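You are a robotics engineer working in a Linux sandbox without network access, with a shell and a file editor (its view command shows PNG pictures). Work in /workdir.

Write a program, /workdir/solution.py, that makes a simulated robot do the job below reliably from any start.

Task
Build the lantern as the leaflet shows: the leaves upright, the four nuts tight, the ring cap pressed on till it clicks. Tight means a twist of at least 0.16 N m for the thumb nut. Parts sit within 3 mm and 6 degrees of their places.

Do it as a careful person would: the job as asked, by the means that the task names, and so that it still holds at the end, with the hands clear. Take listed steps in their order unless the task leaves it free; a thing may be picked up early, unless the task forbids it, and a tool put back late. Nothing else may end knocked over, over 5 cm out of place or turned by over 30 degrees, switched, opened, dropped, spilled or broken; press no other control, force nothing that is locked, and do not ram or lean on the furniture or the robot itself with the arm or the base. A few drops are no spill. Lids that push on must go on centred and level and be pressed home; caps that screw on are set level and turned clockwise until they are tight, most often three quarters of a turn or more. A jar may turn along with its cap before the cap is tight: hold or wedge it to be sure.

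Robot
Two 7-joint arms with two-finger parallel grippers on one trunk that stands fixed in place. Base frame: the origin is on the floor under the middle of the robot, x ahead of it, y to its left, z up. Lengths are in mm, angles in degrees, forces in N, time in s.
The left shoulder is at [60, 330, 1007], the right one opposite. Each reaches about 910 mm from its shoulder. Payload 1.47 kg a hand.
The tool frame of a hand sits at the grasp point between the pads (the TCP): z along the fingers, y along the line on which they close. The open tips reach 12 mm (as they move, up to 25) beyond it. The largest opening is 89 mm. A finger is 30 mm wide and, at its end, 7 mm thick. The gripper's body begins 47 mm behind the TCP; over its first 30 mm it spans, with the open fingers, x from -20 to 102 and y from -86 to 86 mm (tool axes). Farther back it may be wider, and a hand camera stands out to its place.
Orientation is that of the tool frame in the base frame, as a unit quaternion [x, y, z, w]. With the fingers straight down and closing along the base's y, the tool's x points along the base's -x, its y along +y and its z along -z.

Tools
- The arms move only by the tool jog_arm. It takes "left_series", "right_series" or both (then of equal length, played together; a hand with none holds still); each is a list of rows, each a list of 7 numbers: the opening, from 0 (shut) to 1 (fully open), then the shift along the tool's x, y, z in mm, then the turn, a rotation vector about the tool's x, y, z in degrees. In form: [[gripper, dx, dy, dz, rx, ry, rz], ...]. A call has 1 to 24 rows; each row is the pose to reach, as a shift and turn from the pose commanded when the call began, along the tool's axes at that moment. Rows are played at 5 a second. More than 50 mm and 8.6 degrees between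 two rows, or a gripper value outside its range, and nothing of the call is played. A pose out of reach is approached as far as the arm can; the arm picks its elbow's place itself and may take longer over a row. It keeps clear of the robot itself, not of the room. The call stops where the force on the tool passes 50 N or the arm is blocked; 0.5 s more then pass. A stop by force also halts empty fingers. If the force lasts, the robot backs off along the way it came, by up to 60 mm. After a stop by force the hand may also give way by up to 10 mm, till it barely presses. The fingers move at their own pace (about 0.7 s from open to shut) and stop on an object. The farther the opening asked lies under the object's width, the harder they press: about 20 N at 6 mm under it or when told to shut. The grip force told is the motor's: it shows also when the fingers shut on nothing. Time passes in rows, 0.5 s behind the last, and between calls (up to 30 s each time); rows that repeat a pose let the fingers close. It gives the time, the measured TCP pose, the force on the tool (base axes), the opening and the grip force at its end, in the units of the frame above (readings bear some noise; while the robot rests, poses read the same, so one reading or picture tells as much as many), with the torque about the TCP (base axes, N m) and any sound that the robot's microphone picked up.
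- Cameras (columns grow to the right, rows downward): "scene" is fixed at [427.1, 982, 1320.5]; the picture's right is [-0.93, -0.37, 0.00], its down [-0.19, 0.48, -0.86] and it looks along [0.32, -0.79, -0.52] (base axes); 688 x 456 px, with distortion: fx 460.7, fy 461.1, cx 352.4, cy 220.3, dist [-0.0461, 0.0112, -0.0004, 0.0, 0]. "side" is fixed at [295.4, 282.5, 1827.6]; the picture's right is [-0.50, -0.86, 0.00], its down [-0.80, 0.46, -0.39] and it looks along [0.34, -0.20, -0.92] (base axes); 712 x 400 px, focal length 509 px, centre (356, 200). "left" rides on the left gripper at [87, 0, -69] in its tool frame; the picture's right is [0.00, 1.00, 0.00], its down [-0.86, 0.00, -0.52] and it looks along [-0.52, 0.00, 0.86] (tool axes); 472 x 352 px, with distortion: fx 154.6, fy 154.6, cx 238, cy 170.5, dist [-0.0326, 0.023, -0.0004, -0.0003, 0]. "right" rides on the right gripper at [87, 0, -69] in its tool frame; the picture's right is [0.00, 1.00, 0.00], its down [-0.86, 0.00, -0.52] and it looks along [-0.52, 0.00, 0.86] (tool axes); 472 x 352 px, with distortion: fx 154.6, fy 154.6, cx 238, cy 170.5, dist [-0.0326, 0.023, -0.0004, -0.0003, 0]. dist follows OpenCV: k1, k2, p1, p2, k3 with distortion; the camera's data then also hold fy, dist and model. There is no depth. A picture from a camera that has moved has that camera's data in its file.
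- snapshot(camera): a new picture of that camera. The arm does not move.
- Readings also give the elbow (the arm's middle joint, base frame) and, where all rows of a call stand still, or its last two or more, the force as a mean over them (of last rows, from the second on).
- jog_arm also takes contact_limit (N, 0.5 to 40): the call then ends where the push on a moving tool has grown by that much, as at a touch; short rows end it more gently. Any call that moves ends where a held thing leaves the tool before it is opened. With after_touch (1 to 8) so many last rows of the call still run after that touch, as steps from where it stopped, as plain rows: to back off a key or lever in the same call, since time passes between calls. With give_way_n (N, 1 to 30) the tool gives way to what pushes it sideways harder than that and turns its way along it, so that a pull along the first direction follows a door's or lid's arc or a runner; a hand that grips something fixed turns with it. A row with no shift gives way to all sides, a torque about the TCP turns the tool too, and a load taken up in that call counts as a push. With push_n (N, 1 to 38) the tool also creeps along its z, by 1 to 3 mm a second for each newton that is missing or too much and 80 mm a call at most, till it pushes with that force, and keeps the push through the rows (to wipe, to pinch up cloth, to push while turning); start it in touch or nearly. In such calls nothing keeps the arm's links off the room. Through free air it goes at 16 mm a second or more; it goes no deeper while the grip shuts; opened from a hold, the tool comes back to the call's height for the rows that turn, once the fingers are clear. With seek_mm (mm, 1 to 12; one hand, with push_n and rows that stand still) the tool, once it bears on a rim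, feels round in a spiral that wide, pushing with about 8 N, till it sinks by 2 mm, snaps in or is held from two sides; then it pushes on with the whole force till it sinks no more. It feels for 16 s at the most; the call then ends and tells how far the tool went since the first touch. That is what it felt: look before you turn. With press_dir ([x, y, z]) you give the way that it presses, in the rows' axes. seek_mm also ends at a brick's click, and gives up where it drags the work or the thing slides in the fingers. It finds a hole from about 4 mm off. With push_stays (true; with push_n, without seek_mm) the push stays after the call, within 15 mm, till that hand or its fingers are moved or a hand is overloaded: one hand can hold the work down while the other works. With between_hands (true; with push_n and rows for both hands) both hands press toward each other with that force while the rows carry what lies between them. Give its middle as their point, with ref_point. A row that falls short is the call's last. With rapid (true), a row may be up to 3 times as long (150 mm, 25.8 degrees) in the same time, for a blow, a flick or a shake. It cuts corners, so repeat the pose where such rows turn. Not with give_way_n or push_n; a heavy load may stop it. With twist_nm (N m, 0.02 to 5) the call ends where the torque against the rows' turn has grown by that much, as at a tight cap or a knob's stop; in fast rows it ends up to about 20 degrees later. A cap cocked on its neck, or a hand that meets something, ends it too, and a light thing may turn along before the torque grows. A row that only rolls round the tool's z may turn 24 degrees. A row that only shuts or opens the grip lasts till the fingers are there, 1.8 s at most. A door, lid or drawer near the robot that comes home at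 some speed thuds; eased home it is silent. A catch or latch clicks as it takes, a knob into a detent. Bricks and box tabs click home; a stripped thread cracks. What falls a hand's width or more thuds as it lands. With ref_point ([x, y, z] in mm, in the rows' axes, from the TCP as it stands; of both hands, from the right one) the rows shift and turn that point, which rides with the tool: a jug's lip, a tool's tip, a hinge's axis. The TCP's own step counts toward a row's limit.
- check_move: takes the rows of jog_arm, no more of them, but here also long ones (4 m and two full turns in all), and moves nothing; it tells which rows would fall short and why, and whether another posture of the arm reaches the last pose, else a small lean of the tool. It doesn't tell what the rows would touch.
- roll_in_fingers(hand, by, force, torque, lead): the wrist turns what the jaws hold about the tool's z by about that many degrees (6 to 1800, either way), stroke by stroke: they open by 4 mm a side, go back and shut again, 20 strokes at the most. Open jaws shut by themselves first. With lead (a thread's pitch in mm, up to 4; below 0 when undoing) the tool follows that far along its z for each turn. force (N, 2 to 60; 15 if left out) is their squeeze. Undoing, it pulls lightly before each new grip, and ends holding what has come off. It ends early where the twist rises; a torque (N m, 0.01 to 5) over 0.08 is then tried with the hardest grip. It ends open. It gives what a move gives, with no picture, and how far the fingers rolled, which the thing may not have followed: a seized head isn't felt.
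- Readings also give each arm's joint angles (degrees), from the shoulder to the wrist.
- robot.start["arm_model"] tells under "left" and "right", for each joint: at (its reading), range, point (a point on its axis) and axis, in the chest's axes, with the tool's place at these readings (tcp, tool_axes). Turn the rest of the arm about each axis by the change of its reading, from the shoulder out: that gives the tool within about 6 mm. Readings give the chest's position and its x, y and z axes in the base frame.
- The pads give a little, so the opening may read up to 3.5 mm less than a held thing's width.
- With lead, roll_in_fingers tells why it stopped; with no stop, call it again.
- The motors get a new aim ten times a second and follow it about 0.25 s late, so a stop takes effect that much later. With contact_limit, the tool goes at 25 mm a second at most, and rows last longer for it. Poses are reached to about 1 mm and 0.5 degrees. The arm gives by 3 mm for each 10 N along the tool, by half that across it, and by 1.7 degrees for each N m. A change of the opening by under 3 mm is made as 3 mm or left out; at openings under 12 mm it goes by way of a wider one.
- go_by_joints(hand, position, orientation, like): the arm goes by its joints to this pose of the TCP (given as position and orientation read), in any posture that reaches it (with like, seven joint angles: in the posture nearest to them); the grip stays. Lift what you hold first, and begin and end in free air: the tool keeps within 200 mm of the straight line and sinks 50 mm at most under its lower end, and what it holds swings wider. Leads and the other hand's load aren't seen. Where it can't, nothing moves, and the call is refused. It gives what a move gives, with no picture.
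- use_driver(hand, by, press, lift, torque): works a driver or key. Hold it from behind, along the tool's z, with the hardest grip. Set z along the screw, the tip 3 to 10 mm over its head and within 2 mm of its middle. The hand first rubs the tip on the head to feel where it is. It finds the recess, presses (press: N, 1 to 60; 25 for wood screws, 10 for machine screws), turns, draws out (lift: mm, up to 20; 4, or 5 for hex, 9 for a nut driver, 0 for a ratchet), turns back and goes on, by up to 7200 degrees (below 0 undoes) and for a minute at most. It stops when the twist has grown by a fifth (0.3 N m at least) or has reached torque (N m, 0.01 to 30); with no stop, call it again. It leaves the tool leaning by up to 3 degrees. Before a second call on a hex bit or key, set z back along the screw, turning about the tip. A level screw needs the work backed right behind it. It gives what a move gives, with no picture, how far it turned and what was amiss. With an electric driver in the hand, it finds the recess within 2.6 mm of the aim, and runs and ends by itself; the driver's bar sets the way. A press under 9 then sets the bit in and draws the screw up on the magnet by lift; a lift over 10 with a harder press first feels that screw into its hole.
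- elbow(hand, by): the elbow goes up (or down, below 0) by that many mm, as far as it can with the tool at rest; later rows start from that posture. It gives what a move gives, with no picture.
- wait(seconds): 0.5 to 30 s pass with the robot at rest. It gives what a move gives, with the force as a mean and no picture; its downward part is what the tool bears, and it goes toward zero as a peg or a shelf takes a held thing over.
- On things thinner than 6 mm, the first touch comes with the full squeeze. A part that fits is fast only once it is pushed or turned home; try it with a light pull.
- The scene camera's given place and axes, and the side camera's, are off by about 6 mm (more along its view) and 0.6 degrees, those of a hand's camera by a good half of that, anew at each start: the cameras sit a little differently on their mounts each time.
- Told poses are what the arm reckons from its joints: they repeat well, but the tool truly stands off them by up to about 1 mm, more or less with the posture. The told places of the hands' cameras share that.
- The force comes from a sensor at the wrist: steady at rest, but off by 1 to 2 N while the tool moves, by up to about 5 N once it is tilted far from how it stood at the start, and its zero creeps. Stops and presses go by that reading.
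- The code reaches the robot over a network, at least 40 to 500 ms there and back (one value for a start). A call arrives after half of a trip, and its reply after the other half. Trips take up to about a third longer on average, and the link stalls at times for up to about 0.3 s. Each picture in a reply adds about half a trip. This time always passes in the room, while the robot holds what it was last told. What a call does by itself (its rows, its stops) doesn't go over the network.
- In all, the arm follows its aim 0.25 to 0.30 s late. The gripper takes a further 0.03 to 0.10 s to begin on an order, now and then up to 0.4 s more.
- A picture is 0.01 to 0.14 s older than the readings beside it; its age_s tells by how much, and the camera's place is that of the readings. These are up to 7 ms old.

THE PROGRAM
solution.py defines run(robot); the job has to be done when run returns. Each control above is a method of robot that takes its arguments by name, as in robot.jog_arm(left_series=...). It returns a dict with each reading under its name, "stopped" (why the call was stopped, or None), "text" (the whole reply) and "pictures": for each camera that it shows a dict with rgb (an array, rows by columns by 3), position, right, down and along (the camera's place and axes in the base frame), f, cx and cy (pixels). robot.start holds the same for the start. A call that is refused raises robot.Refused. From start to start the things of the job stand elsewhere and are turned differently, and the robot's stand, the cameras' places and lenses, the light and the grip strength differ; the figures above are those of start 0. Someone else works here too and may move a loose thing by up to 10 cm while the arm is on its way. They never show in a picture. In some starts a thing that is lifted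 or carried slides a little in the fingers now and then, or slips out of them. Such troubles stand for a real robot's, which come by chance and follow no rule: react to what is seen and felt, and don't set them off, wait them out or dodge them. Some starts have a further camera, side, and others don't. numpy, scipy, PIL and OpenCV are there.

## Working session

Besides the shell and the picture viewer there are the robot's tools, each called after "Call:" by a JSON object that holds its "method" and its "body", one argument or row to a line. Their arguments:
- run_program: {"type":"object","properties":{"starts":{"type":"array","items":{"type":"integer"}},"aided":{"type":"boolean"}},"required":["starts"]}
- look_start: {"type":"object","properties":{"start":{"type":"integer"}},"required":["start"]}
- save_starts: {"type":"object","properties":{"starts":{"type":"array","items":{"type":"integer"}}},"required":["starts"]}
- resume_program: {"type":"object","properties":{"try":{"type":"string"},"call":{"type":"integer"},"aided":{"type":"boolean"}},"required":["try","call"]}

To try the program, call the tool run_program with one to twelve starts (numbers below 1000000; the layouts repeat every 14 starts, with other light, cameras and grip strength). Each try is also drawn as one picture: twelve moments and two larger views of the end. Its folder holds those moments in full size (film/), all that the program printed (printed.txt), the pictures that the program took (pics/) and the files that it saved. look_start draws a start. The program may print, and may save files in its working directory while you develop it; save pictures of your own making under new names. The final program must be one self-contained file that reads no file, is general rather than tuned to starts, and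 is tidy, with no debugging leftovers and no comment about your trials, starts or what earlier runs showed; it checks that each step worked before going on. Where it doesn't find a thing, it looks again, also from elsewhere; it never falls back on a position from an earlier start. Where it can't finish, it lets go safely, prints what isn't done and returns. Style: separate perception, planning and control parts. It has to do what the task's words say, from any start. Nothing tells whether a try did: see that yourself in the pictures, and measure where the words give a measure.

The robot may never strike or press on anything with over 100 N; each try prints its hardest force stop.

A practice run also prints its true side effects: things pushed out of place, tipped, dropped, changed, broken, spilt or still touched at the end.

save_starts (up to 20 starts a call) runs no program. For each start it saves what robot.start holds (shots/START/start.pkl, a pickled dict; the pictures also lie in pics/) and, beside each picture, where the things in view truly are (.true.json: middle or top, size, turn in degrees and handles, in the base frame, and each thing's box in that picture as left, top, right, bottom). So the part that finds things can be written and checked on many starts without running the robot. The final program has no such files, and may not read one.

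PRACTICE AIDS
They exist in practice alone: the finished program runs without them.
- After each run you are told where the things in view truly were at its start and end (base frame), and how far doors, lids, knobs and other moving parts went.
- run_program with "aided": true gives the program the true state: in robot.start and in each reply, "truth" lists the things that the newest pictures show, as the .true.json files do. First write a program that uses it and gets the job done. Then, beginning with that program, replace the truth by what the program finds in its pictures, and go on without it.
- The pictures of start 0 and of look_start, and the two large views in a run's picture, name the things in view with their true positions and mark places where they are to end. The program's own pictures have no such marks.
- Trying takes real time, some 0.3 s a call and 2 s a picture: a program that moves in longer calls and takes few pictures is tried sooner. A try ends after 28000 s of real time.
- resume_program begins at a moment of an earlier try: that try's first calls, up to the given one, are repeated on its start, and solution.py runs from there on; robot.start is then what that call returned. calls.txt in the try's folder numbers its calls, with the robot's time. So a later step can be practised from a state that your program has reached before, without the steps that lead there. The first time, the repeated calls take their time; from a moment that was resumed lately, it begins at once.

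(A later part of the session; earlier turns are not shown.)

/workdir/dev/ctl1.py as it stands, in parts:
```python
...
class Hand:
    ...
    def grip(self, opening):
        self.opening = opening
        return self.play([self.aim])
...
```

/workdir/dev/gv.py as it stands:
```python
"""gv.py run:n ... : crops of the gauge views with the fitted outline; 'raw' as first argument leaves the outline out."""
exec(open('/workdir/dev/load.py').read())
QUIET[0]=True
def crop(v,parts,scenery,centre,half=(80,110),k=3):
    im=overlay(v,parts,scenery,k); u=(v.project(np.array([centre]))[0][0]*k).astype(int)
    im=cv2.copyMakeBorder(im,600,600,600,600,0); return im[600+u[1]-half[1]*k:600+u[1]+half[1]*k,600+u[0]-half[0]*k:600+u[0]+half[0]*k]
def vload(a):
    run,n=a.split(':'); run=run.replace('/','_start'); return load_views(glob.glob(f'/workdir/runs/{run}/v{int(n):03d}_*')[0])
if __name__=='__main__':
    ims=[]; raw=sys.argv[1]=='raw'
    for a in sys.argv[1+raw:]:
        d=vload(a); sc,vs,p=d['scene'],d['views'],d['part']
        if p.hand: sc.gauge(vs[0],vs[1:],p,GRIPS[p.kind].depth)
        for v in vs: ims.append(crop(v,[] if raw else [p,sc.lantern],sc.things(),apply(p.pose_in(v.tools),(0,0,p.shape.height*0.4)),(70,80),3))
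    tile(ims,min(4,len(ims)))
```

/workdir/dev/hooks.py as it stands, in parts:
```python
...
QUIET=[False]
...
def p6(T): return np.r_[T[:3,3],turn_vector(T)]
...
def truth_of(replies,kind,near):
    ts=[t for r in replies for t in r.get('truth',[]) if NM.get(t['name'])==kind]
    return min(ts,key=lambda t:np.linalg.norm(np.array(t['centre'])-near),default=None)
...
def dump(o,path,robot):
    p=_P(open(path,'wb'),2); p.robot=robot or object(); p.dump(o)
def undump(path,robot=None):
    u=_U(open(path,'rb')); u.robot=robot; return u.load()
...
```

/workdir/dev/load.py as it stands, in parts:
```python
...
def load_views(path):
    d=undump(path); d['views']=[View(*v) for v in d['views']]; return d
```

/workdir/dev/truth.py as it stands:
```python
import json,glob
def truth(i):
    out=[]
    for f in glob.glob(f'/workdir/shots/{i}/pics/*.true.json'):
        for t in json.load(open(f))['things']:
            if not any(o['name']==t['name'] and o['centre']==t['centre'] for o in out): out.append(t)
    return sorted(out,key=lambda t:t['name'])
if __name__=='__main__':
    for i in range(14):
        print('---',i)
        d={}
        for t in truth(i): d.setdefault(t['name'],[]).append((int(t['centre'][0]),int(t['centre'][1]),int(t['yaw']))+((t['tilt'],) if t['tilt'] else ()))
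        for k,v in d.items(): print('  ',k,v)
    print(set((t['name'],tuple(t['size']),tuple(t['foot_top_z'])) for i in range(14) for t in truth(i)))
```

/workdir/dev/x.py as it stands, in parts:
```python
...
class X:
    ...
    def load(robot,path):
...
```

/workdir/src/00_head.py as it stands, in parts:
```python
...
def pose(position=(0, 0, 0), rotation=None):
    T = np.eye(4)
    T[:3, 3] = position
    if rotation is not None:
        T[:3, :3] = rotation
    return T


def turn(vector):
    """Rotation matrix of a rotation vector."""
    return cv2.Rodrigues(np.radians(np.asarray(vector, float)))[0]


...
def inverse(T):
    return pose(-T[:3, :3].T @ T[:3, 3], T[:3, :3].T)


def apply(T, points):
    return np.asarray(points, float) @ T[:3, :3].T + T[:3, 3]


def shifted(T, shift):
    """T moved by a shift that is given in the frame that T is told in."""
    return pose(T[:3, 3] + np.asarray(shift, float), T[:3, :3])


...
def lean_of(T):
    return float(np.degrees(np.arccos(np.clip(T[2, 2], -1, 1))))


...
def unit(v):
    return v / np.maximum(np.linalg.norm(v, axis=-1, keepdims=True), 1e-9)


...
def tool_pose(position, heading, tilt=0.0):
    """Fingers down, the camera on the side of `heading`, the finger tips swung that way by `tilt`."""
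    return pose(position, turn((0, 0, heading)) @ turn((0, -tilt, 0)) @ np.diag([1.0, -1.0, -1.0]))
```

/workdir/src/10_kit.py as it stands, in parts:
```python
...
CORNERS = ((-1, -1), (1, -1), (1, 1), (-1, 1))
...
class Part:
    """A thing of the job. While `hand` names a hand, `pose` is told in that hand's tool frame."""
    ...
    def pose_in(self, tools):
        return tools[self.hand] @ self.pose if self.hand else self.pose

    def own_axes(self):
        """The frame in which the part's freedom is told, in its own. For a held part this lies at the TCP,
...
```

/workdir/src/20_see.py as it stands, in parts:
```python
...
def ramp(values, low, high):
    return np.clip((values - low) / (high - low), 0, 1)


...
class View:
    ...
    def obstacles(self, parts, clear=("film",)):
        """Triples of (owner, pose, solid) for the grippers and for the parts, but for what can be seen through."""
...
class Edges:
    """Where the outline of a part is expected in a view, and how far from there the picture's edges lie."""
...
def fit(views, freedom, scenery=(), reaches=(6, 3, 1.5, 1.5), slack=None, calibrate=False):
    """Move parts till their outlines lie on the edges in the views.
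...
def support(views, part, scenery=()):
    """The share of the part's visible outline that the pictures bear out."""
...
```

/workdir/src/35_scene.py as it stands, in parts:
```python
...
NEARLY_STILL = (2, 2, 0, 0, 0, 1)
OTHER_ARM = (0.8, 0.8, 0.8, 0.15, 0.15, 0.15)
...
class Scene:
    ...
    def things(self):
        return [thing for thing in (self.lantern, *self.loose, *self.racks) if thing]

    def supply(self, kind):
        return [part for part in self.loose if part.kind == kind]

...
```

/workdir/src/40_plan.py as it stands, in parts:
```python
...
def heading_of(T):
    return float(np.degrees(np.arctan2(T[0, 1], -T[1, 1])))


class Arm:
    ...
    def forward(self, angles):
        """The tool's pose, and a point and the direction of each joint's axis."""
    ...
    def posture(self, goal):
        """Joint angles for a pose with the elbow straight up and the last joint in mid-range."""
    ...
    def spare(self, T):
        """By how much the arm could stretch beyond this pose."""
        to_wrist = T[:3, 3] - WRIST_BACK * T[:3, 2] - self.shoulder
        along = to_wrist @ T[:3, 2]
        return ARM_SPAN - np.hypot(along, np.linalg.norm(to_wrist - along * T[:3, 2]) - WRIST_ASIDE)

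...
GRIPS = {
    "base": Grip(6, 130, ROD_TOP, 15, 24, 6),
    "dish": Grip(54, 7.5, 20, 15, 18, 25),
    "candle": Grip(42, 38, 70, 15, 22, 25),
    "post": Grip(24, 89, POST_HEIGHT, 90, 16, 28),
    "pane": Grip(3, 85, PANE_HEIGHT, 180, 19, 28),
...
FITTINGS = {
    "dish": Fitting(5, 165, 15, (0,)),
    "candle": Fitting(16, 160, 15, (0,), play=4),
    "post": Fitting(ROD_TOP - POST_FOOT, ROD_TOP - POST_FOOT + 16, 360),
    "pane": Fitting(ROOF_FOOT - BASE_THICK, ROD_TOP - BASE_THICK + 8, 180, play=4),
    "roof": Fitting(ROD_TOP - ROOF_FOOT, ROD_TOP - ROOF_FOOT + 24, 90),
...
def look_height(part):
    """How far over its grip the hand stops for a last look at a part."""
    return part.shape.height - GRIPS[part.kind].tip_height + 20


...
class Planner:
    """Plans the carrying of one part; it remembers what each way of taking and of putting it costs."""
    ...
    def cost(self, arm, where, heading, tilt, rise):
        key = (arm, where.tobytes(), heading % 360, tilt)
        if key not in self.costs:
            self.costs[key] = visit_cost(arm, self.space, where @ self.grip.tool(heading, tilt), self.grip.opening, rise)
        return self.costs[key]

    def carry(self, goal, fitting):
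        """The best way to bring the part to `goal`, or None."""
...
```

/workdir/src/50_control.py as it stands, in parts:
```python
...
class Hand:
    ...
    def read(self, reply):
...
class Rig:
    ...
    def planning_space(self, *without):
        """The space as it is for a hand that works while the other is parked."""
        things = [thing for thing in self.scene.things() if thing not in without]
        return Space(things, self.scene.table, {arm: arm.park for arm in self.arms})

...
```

View /workdir/view/a.png

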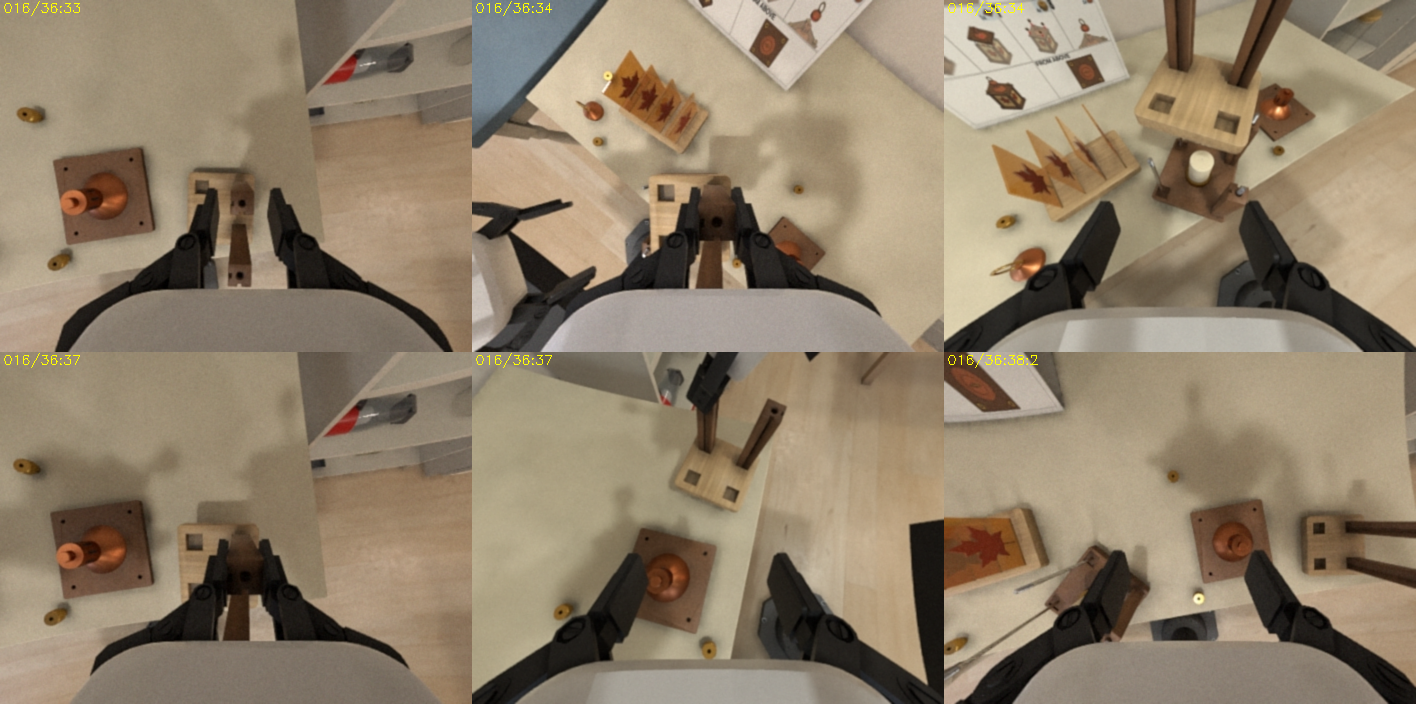

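```bash
cd /workdir && grep -E "^  v0(30|41|42|43) " runs/016_start29/log.txt | cut -c1-420; grep -E "^STOCK|^PICK pane|confirm pane" runs/016_start29/log.txt | tail -12| cut -c1-200; sed -n '/^PICK roof/,/TROUBLE/p' runs/016_start21/log.txt | head -8 | cut -c1-250; grep -E "^PICK roof" -A4 runs/016_start21/log.txt | tail -5 | cut -c1-200
cat > /tmp/q.py <<'E'
exec(open('/workdir/dev/load.py').read())
QUIET[0]=True
for run,c,kind in (('016_start29','c13','pane'),('016_start13','c16','nut')):
    job=undump(f'/workdir/runs/{run}/{c}.pkl'); sc=job.scene; f=FITTINGS[kind]
    for part in sc.supply(kind):
        pl=Planner(job.rig.arms,job.rig.planning_space(part),part)
        for seat in sc.open_seats[kind]:
            goal=sc.lantern.pose@seat; print(run,p6(part.pose),p6(goal),pl.carry(goal,f))
            for arm in job.rig.arms:
                for tilt in f.tilts:
                    a=[pl.cost(arm,part.pose,h,tilt,look_height(part)) for h in pl.grip.headings]; b=[pl.cost(arm,goal,h,tilt,f.rise) for h in pl.grip.headings]
                    if min(a)<1e9 or min(b)<1e9: print('  ',arm.side,tilt,'%.0f %.0f'%(min(a),min(b)),end=';')
            print()
E
python3 /tmp/q.py
```

```text
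  v030 base [ 1.3 -0.7] yaw -0.4 | roof [ 1.8 -1.   0. ] yaw -0.2 | pane [ 1.5 -0.4  0.4] yaw -0.3 | pane [ 1.5 -0.4  0.4] yaw -0.5 | pane [ 1.4 -0.2  0.4] yaw -0.6 | cap [ 1.8 -0.2  0.5] yaw 8.3 | nut [14.8 80.4 -0.5] | nut [ 2.  -0.3 -0.5] | nut [ 2.   0.2 -0.5] | nut [ 1.7 -0.6 -0.5] | pane [   33.7 -1002.      0.3] yaw 87.1
  v041 base [ 1.3 -0.3] yaw -0.4 | roof [ 1.7 -1.3  0. ] yaw -0.2 | cap [1.8 0.  0.5] yaw 3.8 | nut [14.8 80.5 -0.5] | nut [ 1.9 -0.5 -0.5] | nut [ 1.7 -0.1 -0.5] | nut [ 1.5 -0.6 -0.5] | pane [ 245.4 -643.   -16.6] yaw -37.8
  v042 base [ 1.5 -0. ] yaw -0.3 | roof [ 1.8 -0.8  0. ] yaw -0.2 | cap [1.9 0.2 0.5] yaw -3.7 | nut [14.6 80.7 -0.5] | nut [ 1.9 -0.2 -0.5] | nut [ 2.   0.5 -0.5] | nut [ 1.5 -0.1 -0.5] | pane [ 244.6 -644.6  -16.6] yaw -36.5
  v043 base [ 1.3 -0. ] yaw -0.4 | roof [ 1.8 -1.   0. ] yaw -0.2 | cap [1.7 0.1 0.5] yaw 6.5 | nut [14.7 80.7 -0.5] | nut [ 2.  -0.8 -0.5] | nut [ 2.   0.4 -0.5] | nut [ 1.6 -0.7 -0.5] | pane [ 240.8 -640.5  -16.5] yaw -39.9
PICK pane [737.52 563.96] left cost 17 head 3 -> -10 tilt 12 to [598.75 209.31 762.  ]
  confirm pane [737.48 564.62 746.01   1.04   0.02   3.8 ] moved [-0.04  0.66  0.01] sup 0.85
PICK pane [741.05 468.  ] left cost 17 head 2 -> -101 tilt 6 to [531.73 162.65 762.  ]
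  confirm pane [741.11 466.68 745.95   0.49   0.41   2.81] moved [ 0.05 -1.33 -0.02] sup 0.74
PICK pane [739.43 515.49] left cost 9 head 3 -> -10 tilt 12 to [577.96  93.67 762.  ]
  confirm pane [739.41 515.78 745.99   0.26   0.07   2.76] moved [-0.01  0.29  0.01] sup 0.60
  confirm pane [ 779.12 -585.06  745.91   -0.75   -0.72   86.27] moved [ 2.19 -3.93  0.04] sup 0.19
STOCK base [588.27 151.74 740.    -0.    -0.   -10.43] {} t 1518.3
  confirm pane [ 821.15 -548.03  746.      0.19    0.09  132.74] moved [-1.06  0.11  0.01] sup 0.43
STOCK base [588.48 151.98 740.    -0.    -0.   -10.3 ] {} t 1599.3
  confirm pane [ 817.82 -546.24  746.01    0.21    0.26  130.18] moved [-2.65  2.87  0.  ] sup 0.35
STOCK base [588.32 151.97 740.    -0.    -0.   -10.37] {} t 1680.3
PICK roof [843.92 -36.89] right cost 25 head 20 -> 72 tilt 42 to [550.24 -56.14 882.  ]
  v038 pre_roof roof est-true [ 0.9  0.1 -0. ] yaw 0.2 tilt 0 foot 740.0
  confirm roof [843.9  -36.33 740.     0.     0.    35.22] moved [-0.03  0.56  0.  ] sup 0.88
  shut r t 1135.7 [840.5 -39.6 824.8] d [0.9 0.9 1.1] F [ 1.9  0.6 -0.6] M [-0.02  0.15  0.03] w 36.0 the right forearm leant on something, up to 42 N hardest press of base, trunk or arm so far: 42 N
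  off r t 1137.6 [834.6 -40.4 826.4] d [ -5.    0.1 -22.3] F [ 2.3  0.9 -2.8] M [-0.06  0.2   0.01] w 36.0 the right forearm leant on something, up to 42 N hardest press of base, trunk or arm so far: 42 N
move failed r t 1137.6 [834.6 -40.4 826.4] d [ -5.    0.1 -22.3] F [ 2.3  0.9 -2.8] M [-0.06  0.2   0.01] w 36.0 the right forearm leant on something, up to 42 N hardest press of base, trunk or arm so far: 42 N
TROUBLE Trouble("the right hand didn't get where it was sent (None)")
PICK roof [838.13 -37.7 ] right cost 25 head 20 -> 72 tilt 42 to [550.43 -55.87 882.  ]
PICK roof [838.13 -37.7 ] right cost 25 head 20 -> 72 tilt 42 to [550.43 -55.87 882.  ]
  v040 pre_roof roof est-true [0.1 1.3 0. ] yaw -0.4 tilt 0 foot 740.0
  confirm roof [838.31 -37.51 740.     0.     0.    34.64] moved [0.18 0.18 0.  ] sup 0.88
  shut r t 1250.0 [831.  -39.4 810.1] d [0.8 0.6 1.9] F [3.2 1.1 4.9] M [ 0.03  0.1  -0.17] w 36.0 the right wrist leant on something, up to 12 N hardest press of base, trunk or arm so far: 42 N
  off r t 1251.9 [829.  -41.1 827.8] d [-1.2 -1.1 -5.4] F [ 1.9  0.8 -2.7] M [-0.05  0.18  0.02] w 36.0 hardest press of base, trunk or arm so far: 42 N
016_start29 [ 776.93 -581.13  745.87   -0.79   -0.8    90.02] [ 645.33  140.8   762.     -0.     -0.   -100.43] None
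   left 0 inf 5;   left 6 inf 5;   left -6 inf 9;   left 12 inf 5;   left -12 inf 16;   left 18 inf 7;   left 24 inf 16;
016_start13 [569.79 270.27 740.     0.    -0.   -60.  ] [690.57  57.28 892.    -0.     0.    30.13] None
   left 0 0 inf;
```

```bash
cd /workdir && cp -r src dev/old/src_v3 && cat > dev/gauge_dump.py <<'E'
"""All trial fits of each gauge view, with the truth, for choosing a selection rule."""
exec(open('/workdir/dev/load.py').read())
QUIET[0]=True
def tally(views,part,scenery):
    out=[]
    for view in views:
        e=Edges(view,part,view.obstacles(dict.fromkeys([part,*scenery])),2.5)
        ok=ramp(e.weight,0.1,0.4)*ramp(np.abs(e.miss),1.3,0.7); h=e.materials=='hole'
        out+=[ok[~h].sum(),(~h).sum(),ok[h].sum(),h.sum()]
    return out+[0]*(8-len(out))
res=[]
runs=sorted(glob.glob('/workdir/runs/01[56]_*'))[int(sys.argv[1])::2]
for run in runs:
    nominal=None
    for f in sorted(glob.glob(run+'/v*.pkl')):
        if '_pre_' in f: nominal=None
        if '_gauge_' not in f or (run[-2:]=='36' and 34<=int(f.split('/')[-1][1:4])<=37): continue
        d=load_views(f); sc,vs,p=d['scene'],d['views'],d['part']; kind=p.kind
        if nominal is None: nominal=p.pose
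        rs=[{'truth':t} for t in d['truth']]; p.pose=nominal; c=apply(p.pose_in(vs[0].tools),(0,0,p.shape.height/2)); t=truth_of(rs,kind,c); tb=truth_of(rs,'base',c)
        if not t or not tb or np.linalg.norm(c-t['centre'])>45: continue
        scenery=sc.things(); fit(vs,{sc.lantern:NEARLY_STILL},scenery,(5,3,1.5),{v:OTHER_ARM for v in vs[1:]})
        eb=(sc.lantern.pose[:3,3]-tb['centre'])*(1,1,0); yaw=3 if kind in('roof','cap') else 0.1; along=4 if kind=='pane' else 1.2
        sw=4 if kind in('post','pane','candle','roof') else 0.1
        G=[(0,(along,0.3,0.15,0.1,0.1,yaw))]+[(s,(max(along,2),0.3,2,0.1,sw,yaw)) for s in np.arange(0,GRIPS[kind].depth-3,3)]
        tr=[]
        for s,fr in G:
            p.pose=shifted(nominal,-s*nominal[:3,2]); fit(vs,{p:fr},scenery,(4,2,1.5) if s==0 and fr[2]<1 else (6,3,1.5,1.5))
            T=p.pose_in(vs[0].tools); R=turn((0,0,heading_of(vs[0].tools[p.hand]))); e=R.T@(apply(T,(0,0,p.shape.height/2))-t['centre']-eb)
            q=Part(kind,nominal); q.hand=p.hand; ch=p6(inverse(q.own_axes())@inverse(nominal)@p.pose@q.own_axes())
            tr.append([*e,lean_of(T),ch[0],ch[2],ch[4],*tally(vs,p,scenery)])
        res.append(dict(name=run[14:].replace('_start','/')+':'+f.split('/')[-1][1:4],kind=kind,tilt=180-lean_of(nominal),true_slide=c[2]-t['centre'][2],true_tilt=t['tilt'],tr=np.array(tr),n=len(vs)))
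pickle.dump(res,open(f'/tmp/gd{sys.argv[1]}.pkl','wb'))
E
export OMP_NUM_THREADS=1 OPENBLAS_NUM_THREADS=1; time (python3 dev/gauge_dump.py 0 & python3 dev/gauge_dump.py 1; wait)
```

```text
real	1m0.445s
user	1m57.358s
sys	0m1.028s
```

```bash
cd /workdir && cat > /tmp/ge.py <<'E'
import pickle,numpy as np,sys
np.set_printoptions(precision=1,suppress=True,linewidth=200)
R=[r for k in (0,1) for r in pickle.load(open(f'/tmp/gd{k}.pkl','rb'))]
print(len(R))
def score(tr,miss,hw):
    f=tr[:,7]+tr[:,11]+hw*(tr[:,9]+tr[:,13]); n=tr[:,8]+tr[:,12]+hw*(tr[:,10]+tr[:,14]); return f-miss*(n-f),n
if __name__=='__main__':
  for r in R:
    tr=r['tr']; s,n=score(tr,0.3,1); k=1+s[1:].argmax(); lead=(s[k]-s[0])/n[0]
    if abs(r['true_slide'])>2 or r['true_tilt']>1 or lead>0.1:
        print(r['name'],r['kind'],'t%.0f'%r['tilt'],'true %.1f %d°'%(r['true_slide'],r['true_tilt']),'lead %.2f'%lead,'null err',tr[0,:3],'best err',tr[k,:3],'lean %.1f'%tr[k,3],'slide %.1f'%tr[k,5])
E
python3 /tmp/ge.py
```

```text
302
015/15:053 cap t0 true 0.4 1° lead 0.16 null err [ 2.3 -0.4  0.4] best err [ 1.2 -0.3 -0.6] lean 0.4 slide -1.0
015/22:011 dish t0 true -0.2 0° lead 0.14 null err [ 0.1 -0.4 -0.2] best err [-0.9 -0.3 -1.1] lean 0.2 slide -0.9
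015/22:012 dish t0 true -0.2 0° lead 0.19 null err [ 0.6 -0.8 -0.2] best err [-1.8 -0.7 -2.1] lean 0.2 slide -1.8
015/5:008 dish t0 true -0.3 0° lead 0.14 null err [-0.6 -1.6 -0.3] best err [-1.9 -1.6 -1.7] lean 0.1 slide -1.4
015/5:009 dish t0 true -0.2 0° lead 0.12 null err [-0.6 -0.7 -0.2] best err [-2.7 -0.7 -1.8] lean 0.1 slide -1.6
015/5:012 candle t0 true 0.1 0° lead 0.15 null err [ 0.3 -1.   0. ] best err [ -4.2  -1.4 -12.5] lean 4.5 slide -12.6
015/5:016 post t0 true -0.6 1° lead 0.14 null err [ 0.9 -0.1 -0.6] best err [ 1.2 -0.1  1.4] lean 1.1 slide 2.0
015/5:043 nut t0 true 0.6 1° lead 0.16 null err [ 0.5 -0.2  0.6] best err [-0.8 -0.1 -0.9] lean 0.2 slide -1.5
015/5:047 nut t0 true 0.4 0° lead 0.10 null err [ 0.1 -0.5  0.4] best err [-1.1 -0.4 -0.8] lean 0.1 slide -1.1
016/10:012 candle t0 true 2.2 0° lead 0.43 null err [0.7 0.5 2.2] best err [-1.5  0.5 -1.5] lean 0.9 slide -3.7
016/10:033 pane t0 true -0.4 0° lead 0.23 null err [-1.6  0.4 -0.3] best err [-1.6  0.4  1.8] lean 0.3 slide 2.1
016/13:011 dish t0 true 0.5 0° lead 0.22 null err [ 0.1 -0.4  0.5] best err [-0.7 -0.4 -0.9] lean 0.0 slide -1.4
016/13:025 post t24 true -0.3 0° lead 0.11 null err [-0.2 -0.5 -0.3] best err [ 0.3 -0.5  0.7] lean 0.7 slide 1.1
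016/17:029 pane t0 true 0.5 0° lead 0.19 null err [0.4 0.  0.5] best err [0.5 0.1 1.9] lean 0.1 slide 1.4
016/17:048 nut t0 true -0.6 0° lead 0.14 null err [-0.7  1.  -0.6] best err [-3.5  0.8 -3.1] lean 0.2 slide -2.5
016/17:050 nut t0 true -0.7 1° lead 0.11 null err [ 0.4 -0.5 -0.6] best err [-2.2 -0.4 -3.3] lean 0.5 slide -2.6
016/23:032 pane t0 true 0.6 0° lead 0.15 null err [0.5 1.4 0.6] best err [ 0.3  1.4 -1. ] lean 0.5 slide -1.7
016/23:045 nut t0 true -0.3 1° lead 0.11 null err [ 0.4 -0.3 -0.3] best err [-1.3 -0.2 -1.7] lean 0.3 slide -1.4
016/29:010 dish t0 true 0.7 0° lead 0.43 null err [ 1.5 -0.9  0.7] best err [ 0.3 -0.6 -0.5] lean 0.3 slide -1.2
016/29:011 dish t0 true 0.5 0° lead 0.17 null err [ 1.4 -1.1  0.5] best err [-0.8 -0.9 -1.1] lean 0.3 slide -1.5
016/29:027 post t42 true -0.1 0° lead 0.50 null err [-0.5  0.7 -0.1] best err [  0.2   0.5 -16.5] lean 1.2 slide -16.6
016/32:010 dish t0 true -0.1 0° lead 0.23 null err [ 1.1 -0.5 -0.1] best err [ 0.1 -0.3 -0.8] lean 0.2 slide -0.7
016/32:045 nut t0 true 0.6 1° lead 0.11 null err [ 0.5 -1.2  0.6] best err [-2.6 -1.  -2.2] lean 0.4 slide -2.9
016/32:052 nut t0 true 0.9 0° lead 0.13 null err [ 0.8 -1.   0.9] best err [-1.7 -0.9 -1.6] lean 0.2 slide -2.5
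015/2:019 post t0 true -0.0 1° lead 0.13 null err [1.1 1.5 0. ] best err [1.2 1.5 0.9] lean 0.1 slide 0.9
015/2:043 roof t0 true 0.1 0° lead 0.19 null err [1.3 0.4 0. ] best err [ 0.9  0.4 -0.9] lean 0.5 slide -1.0
015/2:046 nut t0 true 0.4 1° lead 0.12 null err [-0.2  1.4  0.4] best err [-2.4  1.3 -1.6] lean 0.1 slide -2.0
015/2:047 nut t0 true 0.2 1° lead 0.13 null err [0.  0.4 0.2] best err [-2.3  0.4 -1.9] lean 0.1 slide -2.1
015/2:050 nut t0 true -0.4 1° lead 0.16 null err [ 0.  -0.6 -0.4] best err [-2.4 -0.5 -2.5] lean 0.1 slide -2.1
015/2:052 nut t0 true -0.5 0° lead 0.12 null err [-0.1 -1.5 -0.5] best err [-2.  -1.4 -2.2] lean 0.2 slide -1.7
015/2:055 nut t0 true 3.4 1° lead 0.51 null err [ 2.9 -1.   3.4] best err [-1.  -0.6 -0.6] lean 0.3 slide -3.9
015/4:026 post t12 true -4.8 1° lead 0.21 null err [ 1.1  0.1 -4.8] best err [ 1.1  0.  -0.5] lean 0.8 slide 4.3
015/4:038 pane t0 true 0.3 0° lead 0.14 null err [-1.5  0.1  0.4] best err [-1.5  0.   1.8] lean 0.2 slide 1.5
015/4:041 pane t0 true -0.5 0° lead 0.14 null err [-2.   0.3 -0.5] best err [-1.9  0.2  1.3] lean 0.0 slide 1.8
015/6:012 candle t0 true 0.7 0° lead 0.22 null err [ 0.9 -0.1  0.6] best err [ 0.6 -0.1  0.3] lean 1.6 slide -0.4
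015/6:022 post t42 true 0.2 1° lead 0.47 null err [0.7 0.6 0.2] best err [  3.3   0.9 -20.2] lean 1.7 slide -20.7
015/6:043 nut t0 true -0.6 1° lead 0.10 null err [ 0.4  0.1 -0.6] best err [-1.7  0.2 -2.7] lean 0.3 slide -2.1
016/12:012 candle t0 true 0.5 1° lead 0.13 null err [ 0.7 -0.1  0.5] best err [ 0.5  0.  -0.6] lean 0.9 slide -1.1
016/12:021 post t24 true 0.3 1° lead 0.15 null err [-1.6 -0.3  0.3] best err [-1.1 -0.4  1.6] lean 1.3 slide 1.4
016/12:033 pane t0 true 0.4 0° lead 0.23 null err [-1.3  0.6  0.4] best err [-1.2  0.8  2.6] lean 0.4 slide 2.2
016/12:036 pane t0 true -0.4 0° lead 0.11 null err [-1.4  0.5 -0.4] best err [ -2.8   0.5 -26.3] lean 2.1 slide -26.0
016/12:044 nut t0 true 0.9 1° lead 0.10 null err [-0.   1.   0.8] best err [-1.8  1.  -1.1] lean 0.4 slide -2.0
016/12:047 nut t0 true -0.2 1° lead 0.23 null err [-0.6 -0.6 -0.2] best err [-2.5 -0.5 -2.3] lean 0.2 slide -2.1
016/14:016 post t6 true 13.8 1° lead 0.31 null err [ 1.6 -0.1 13.8] best err [ 1.7 -0.1  2.3] lean 0.7 slide -11.5
016/14:034 pane t0 true 10.2 1° lead 0.29 null err [ 1.3  0.2 10.2] best err [1.  0.3 1.1] lean 0.7 slide -9.1
016/14:056 nut t0 true 1.4 0° lead 0.13 null err [ 0.9 -0.4  1.4] best err [ 0.3 -0.4  0.8] lean 0.3 slide -0.6
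016/21:041 roof t42 true 6.8 1° lead 0.59 null err [-1.5  0.4  6.7] best err [-0.4  0.3 -0.2] lean 0.4 slide -7.0
016/21:046 nut t0 true -0.5 2° lead 0.00 null err [-0.5  0.8 -0.4] best err [-0.5  0.8 -0.4] lean 0.3 slide 0.1
016/21:050 nut t0 true -0.4 0° lead 0.12 null err [-0.3  0.1 -0.4] best err [-2.2  0.1 -2.3] lean 0.3 slide -1.9
016/25:011 dish t0 true 0.7 0° lead 0.19 null err [ 0.3 -1.   0.6] best err [-1.4 -0.7 -0.8] lean 0.2 slide -1.5
016/25:026 post t6 true 13.3 2° lead 0.27 null err [ 1.4  0.5 13.3] best err [1.7 0.4 1.6] lean 1.7 slide -11.7
016/25:027 post t6 true 13.5 0° lead 0.29 null err [ 1.7  0.  13.5] best err [ 1.8 -0.   1.3] lean 0.5 slide -12.2
016/25:028 post t6 true 13.2 0° lead 0.30 null err [ 1.4 -0.1 13.2] best err [ 1.6 -0.2  1.2] lean 0.2 slide -12.0
016/25:029 post t6 true 12.9 1° lead 0.22 null err [-1.3 -1.4 12.9] best err [-1.2 -1.5 -1.2] lean 0.7 slide -14.1
016/30:022 post t0 true 11.3 5° lead 0.17 null err [-1.2 -0.7 11.3] best err [ 0.3 -0.7 -5. ] lean 0.4 slide -16.3
016/30:023 post t0 true 11.0 5° lead 0.21 null err [-0.9 -0.7 11. ] best err [ 1.1 -0.8 -5.3] lean 0.5 slide -16.3
016/30:024 post t0 true 10.9 5° lead 0.17 null err [-1.2 -0.9 10.9] best err [-0.  -0.8 -5.3] lean 0.6 slide -16.2
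016/30:025 post t0 true 11.4 0° lead 0.32 null err [-2.8  0.4 11.4] best err [-0.4  0.4 -0.1] lean 2.0 slide -11.6
016/30:026 post t0 true 10.6 0° lead 0.31 null err [-2.9  0.1 10.7] best err [-0.2  0.1 -0.8] lean 1.8 slide -11.5
016/30:027 post t0 true 10.9 0° lead 0.28 null err [-3.3  0.4 11. ] best err [-0.9  0.3 -0.3] lean 1.3 slide -11.3
016/36:017 candle t0 true 4.0 0° lead 0.29 null err [ 1.6 -1.1  4. ] best err [ 0.  -0.8 -0.7] lean 0.3 slide -4.7
016/36:018 candle t0 true 4.6 0° lead 0.27 null err [ 1.9 -0.6  4.6] best err [ 0.2 -0.8  0. ] lean 0.7 slide -4.6
016/36:027 post t30 true 2.8 0° lead 0.09 null err [ 0.3 -0.   2.7] best err [ 0.8 -0.2  1.1] lean 0.3 slide -1.6
016/36:028 post t30 true 3.0 0° lead -0.03 null err [-0.9  0.1  2.9] best err [-0.7 -0.1  1.9] lean 0.2 slide -1.0
016/36:029 post t30 true 3.0 0° lead 0.07 null err [0.2 0.2 2.9] best err [0.4 0.1 1. ] lean 0.1 slide -1.9
016/36:030 post t30 true 2.2 1° lead 0.11 null err [ 0.9 -2.6  2.2] best err [  1.3  -2.4 -28. ] lean 0.9 slide -30.2
016/36:031 post t30 true 2.2 1° lead 0.10 null err [ 0.5 -2.8  2.2] best err [  0.8  -2.6 -28.1] lean 0.6 slide -30.3
016/36:046 pane t6 true 2.1 0° lead 0.24 null err [-1.3  0.2  2.1] best err [-1.2  0.4 -0.9] lean 0.1 slide -3.1
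016/36:052 pane t6 true 4.2 1° lead 0.29 null err [-1.1  0.   4.2] best err [-1.   0.3  0.5] lean 1.2 slide -3.7
016/36:065 nut t0 true -0.5 0° lead 0.13 null err [-0.9  0.3 -0.6] best err [-2.5  0.5 -2.1] lean 0.2 slide -1.6
```

```bash
cd /workdir && grep -B3 "v022 gauge" runs/016_start30/log.txt | cut -c1-150; grep -h watcher runs/01[56]*/log.txt | awk '{d=($2-$5)*3.14159/180; s=sin(d); if(s<0)s=-s; printf "%.1f\n", s}' | sort | uniq -c | tr '\n' ' '; cat > /tmp/q.py <<'E'
exec(open('/workdir/dev/gv.py').read().split("if __name__")[0])
for a,sl in (('016/30:22',11.3),('016/25:26',13.3),('016/14:16',13.8),('016/14:34',10.2),('016/21:41',6.8),('016/36:52',4.2),('016/36:17',4),('016/29:27',0),('015/6:22',0),('016/12:21',0),('015/5:12',0)):
    d=vload(a); sc,vs,p=d['scene'],d['views'],d['part']; st=p.pose; scenery=sc.things()
    fit(vs,{sc.lantern:NEARLY_STILL},scenery,(5,3,1.5),{v:OTHER_ARM for v in vs[1:]}); out=[]
    for sw in (0,-4,4,-8,8):
        p.pose=shifted(st,-sl*st[:3,2]); A=p.own_axes(); p.pose=p.pose@A@pose(rotation=turn((0,sw,0)))@inverse(A)
        fit(vs,{p:(4 if p.kind=='pane' else 2,0.3,0.5,0.1,3,0.1)},scenery,(5,3,1.5,1.5)); ch=p6(inverse(A)@inverse(st)@p.pose@A)
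        out.append('%.1f,%.1f°:%.2f'%(ch[0],ch[4],support(vs,p,scenery)))
    print(a,p.kind,*out)
E
python3 /tmp/q.py
```

```text
  confirm post [ 643.25 -378.48  746.     -0.32    0.24  116.53] moved [ 0.62 -0.67  0.  ] sup 0.78
  shut r t 694.0 [ 643.4 -377.3  859.4] d [0.  1.1 0. ] F [-0.5 -0.6 -0.5] M [ 0.05 -0.1  -0.01] w 23.9
  watcher 105 240 facing 121
  v022 gauge_post post est-true [ 1.  -2.9 11.3] yaw 0.1 tilt 5 foot 928.0 base est-true [-1.2 -1.2] yaw 0.2 tilt 0 foot 740.0
      1 0.1       2 0.2       5 0.3       3 0.4      15 0.5      13 0.6      31 0.7      43 0.8      85 0.9      73 1.0 016/30:22 post -1.5,1.4°:0.35 -1.6,1.0°:0.35 -1.2,2.9°:0.36 -3.5,-1.9°:0.38 -0.9,4.1°:0.37
016/25:26 post -1.1,-0.6°:0.55 -1.1,-0.7°:0.55 -0.9,-0.4°:0.53 -1.6,-4.6°:0.27 -0.6,-0.1°:0.52
016/14:16 post 0.1,0.5°:0.75 -0.1,0.4°:0.75 0.3,0.6°:0.74 -0.0,-6.8°:0.29 2.8,7.2°:0.26
016/14:34 pane 0.3,0.9°:0.85 0.2,0.7°:0.85 0.5,1.0°:0.84 -1.6,-7.9°:0.31 -4.6,2.2°:0.52
016/21:41 roof 1.8,0.4°:0.64 1.8,0.4°:0.64 1.8,0.4°:0.64 1.8,0.4°:0.65 1.8,0.4°:0.65
016/36:52 pane 2.1,0.7°:0.90 2.0,0.6°:0.90 2.2,0.8°:0.89 1.9,0.5°:0.90 -1.4,6.3°:0.47
016/36:17 candle -1.6,-1.4°:0.79 -2.0,-1.8°:0.79 -1.3,-0.9°:0.77 -2.5,-2.4°:0.79 -0.1,0.3°:0.77
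016/29:27 post 0.2,0.5°:0.66 0.2,0.5°:0.66 0.3,0.5°:0.67 1.1,-6.9°:0.34 -0.5,8.0°:0.19
015/6:22 post 0.5,0.1°:0.65 0.5,-0.1°:0.64 0.5,0.4°:0.65 0.5,-0.2°:0.64 0.4,1.9°:0.58
016/12:21 post 0.7,-1.0°:0.54 0.7,-1.1°:0.54 0.5,7.3°:0.15 0.9,-3.4°:0.28 0.6,10.4°:0.17
015/5:12 candle 0.4,0.7°:0.40 -0.3,-0.5°:0.42 1.4,2.1°:0.30 -1.2,-1.6°:0.42 0.1,8.8°:0.33
```

```bash
cd /workdir && grep -h -o "the [a-z]* [a-z ]* leant on something, up to [0-9]* N" runs/*/log.txt | sort | uniq -c; grep -l leant runs/*/log.txt runs/*/printed.txt; cat > /tmp/q.py <<'E'
exec(open('/workdir/dev/gv.py').read().split("if __name__")[0])
job=undump('/workdir/runs/016_start21/c12.pkl'); arm=job.rig.arms[0]; L=job.scene.lantern.pose
rods=np.array([apply(L,(a*58,b*58,163)) for a,b in CORNERS]); print(rods)
for pos in ((840.5,-39.6,824.8),(834.6,-40.4,826.4),(831,-39.4,810.1),(829,-41.1,827.8)):
    T=tool_pose(pos,20,42); q=arm.posture(T); F,pts,ax=arm.forward(q)
    back=T[:3,3]-247*T[:3,2]; inw=arm.shoulder-back; W=back+76*unit(inw-(inw@T[:3,2])*T[:3,2])
    print('q',q.round(0),'W',W.round(0),'J4..7',pts[3:].round(0).tolist(),'ax5',ax[4],'d',np.linalg.norm(rods-W,axis=1).round(0),'spare',round(arm.spare(T)))
E
python3 /tmp/q.py; python3 - <<'E'
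from PIL import Image
im=Image.open('/workdir/runs/016_start21/film.png'); print(im.size)
E
ls runs/016_start21/film | tr '\n' ' '
```

```text
      1 the right forearm leant on something, up to 18 N
      1 the right forearm leant on something, up to 19 N
      3 the right forearm leant on something, up to 42 N
      1 the right wrist leant on something, up to 12 N
runs/010_start7/log.txt
runs/016_start21/log.txt
[[ 605.34 -116.91  903.  ]
 [ 611.01   -1.05  903.  ]
 [ 495.15    4.62  903.  ]
 [ 489.48 -111.24  903.  ]]
q [20. 64.  0. 61. -1. 13.  1.] W [ 632. -116.  958.] J4..7 [[328.0, -230.0, 1090.0], [633.0, -117.0, 957.0], [633.0, -117.0, 957.0], [746.0, -74.0, 936.0]] ax5 [ 0.77  0.29 -0.57] d [ 61. 129. 191. 153.] spare 27
q [20. 62.  0. 64. -1. 12.  2.] W [ 627. -117.  959.] J4..7 [[325.0, -231.0, 1099.0], [627.0, -118.0, 959.0], [627.0, -118.0, 959.0], [740.0, -75.0, 938.0]] ax5 [ 0.76  0.28 -0.59] d [ 60. 130. 188. 148.] spare 33
q [21. 63.  0. 65. -2. 10.  3.] W [ 623. -117.  943.] J4..7 [[327.0, -230.0, 1093.0], [624.0, -118.0, 943.0], [624.0, -118.0, 943.0], [737.0, -74.0, 921.0]] ax5 [ 0.74  0.28 -0.62] d [ 44. 123. 181. 140.] spare 35
q [21. 60.  0. 67. -2. 11.  2.] W [ 621. -118.  961.] J4..7 [[323.0, -232.0, 1107.0], [622.0, -120.0, 960.0], [622.0, -120.0, 960.0], [735.0, -75.0, 939.0]] ax5 [ 0.74  0.28 -0.61] d [ 60. 131. 185. 144.] spare 39
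(1280, 1000)
00_0s.png 01_56s.png 02_122s.png 03_204s.png 04_317s.png 05_491s.png 06_755s.png 07_936s.png 08_1160s.png 09_1481s.png 10_1894s.png 11_2310s.png 
```

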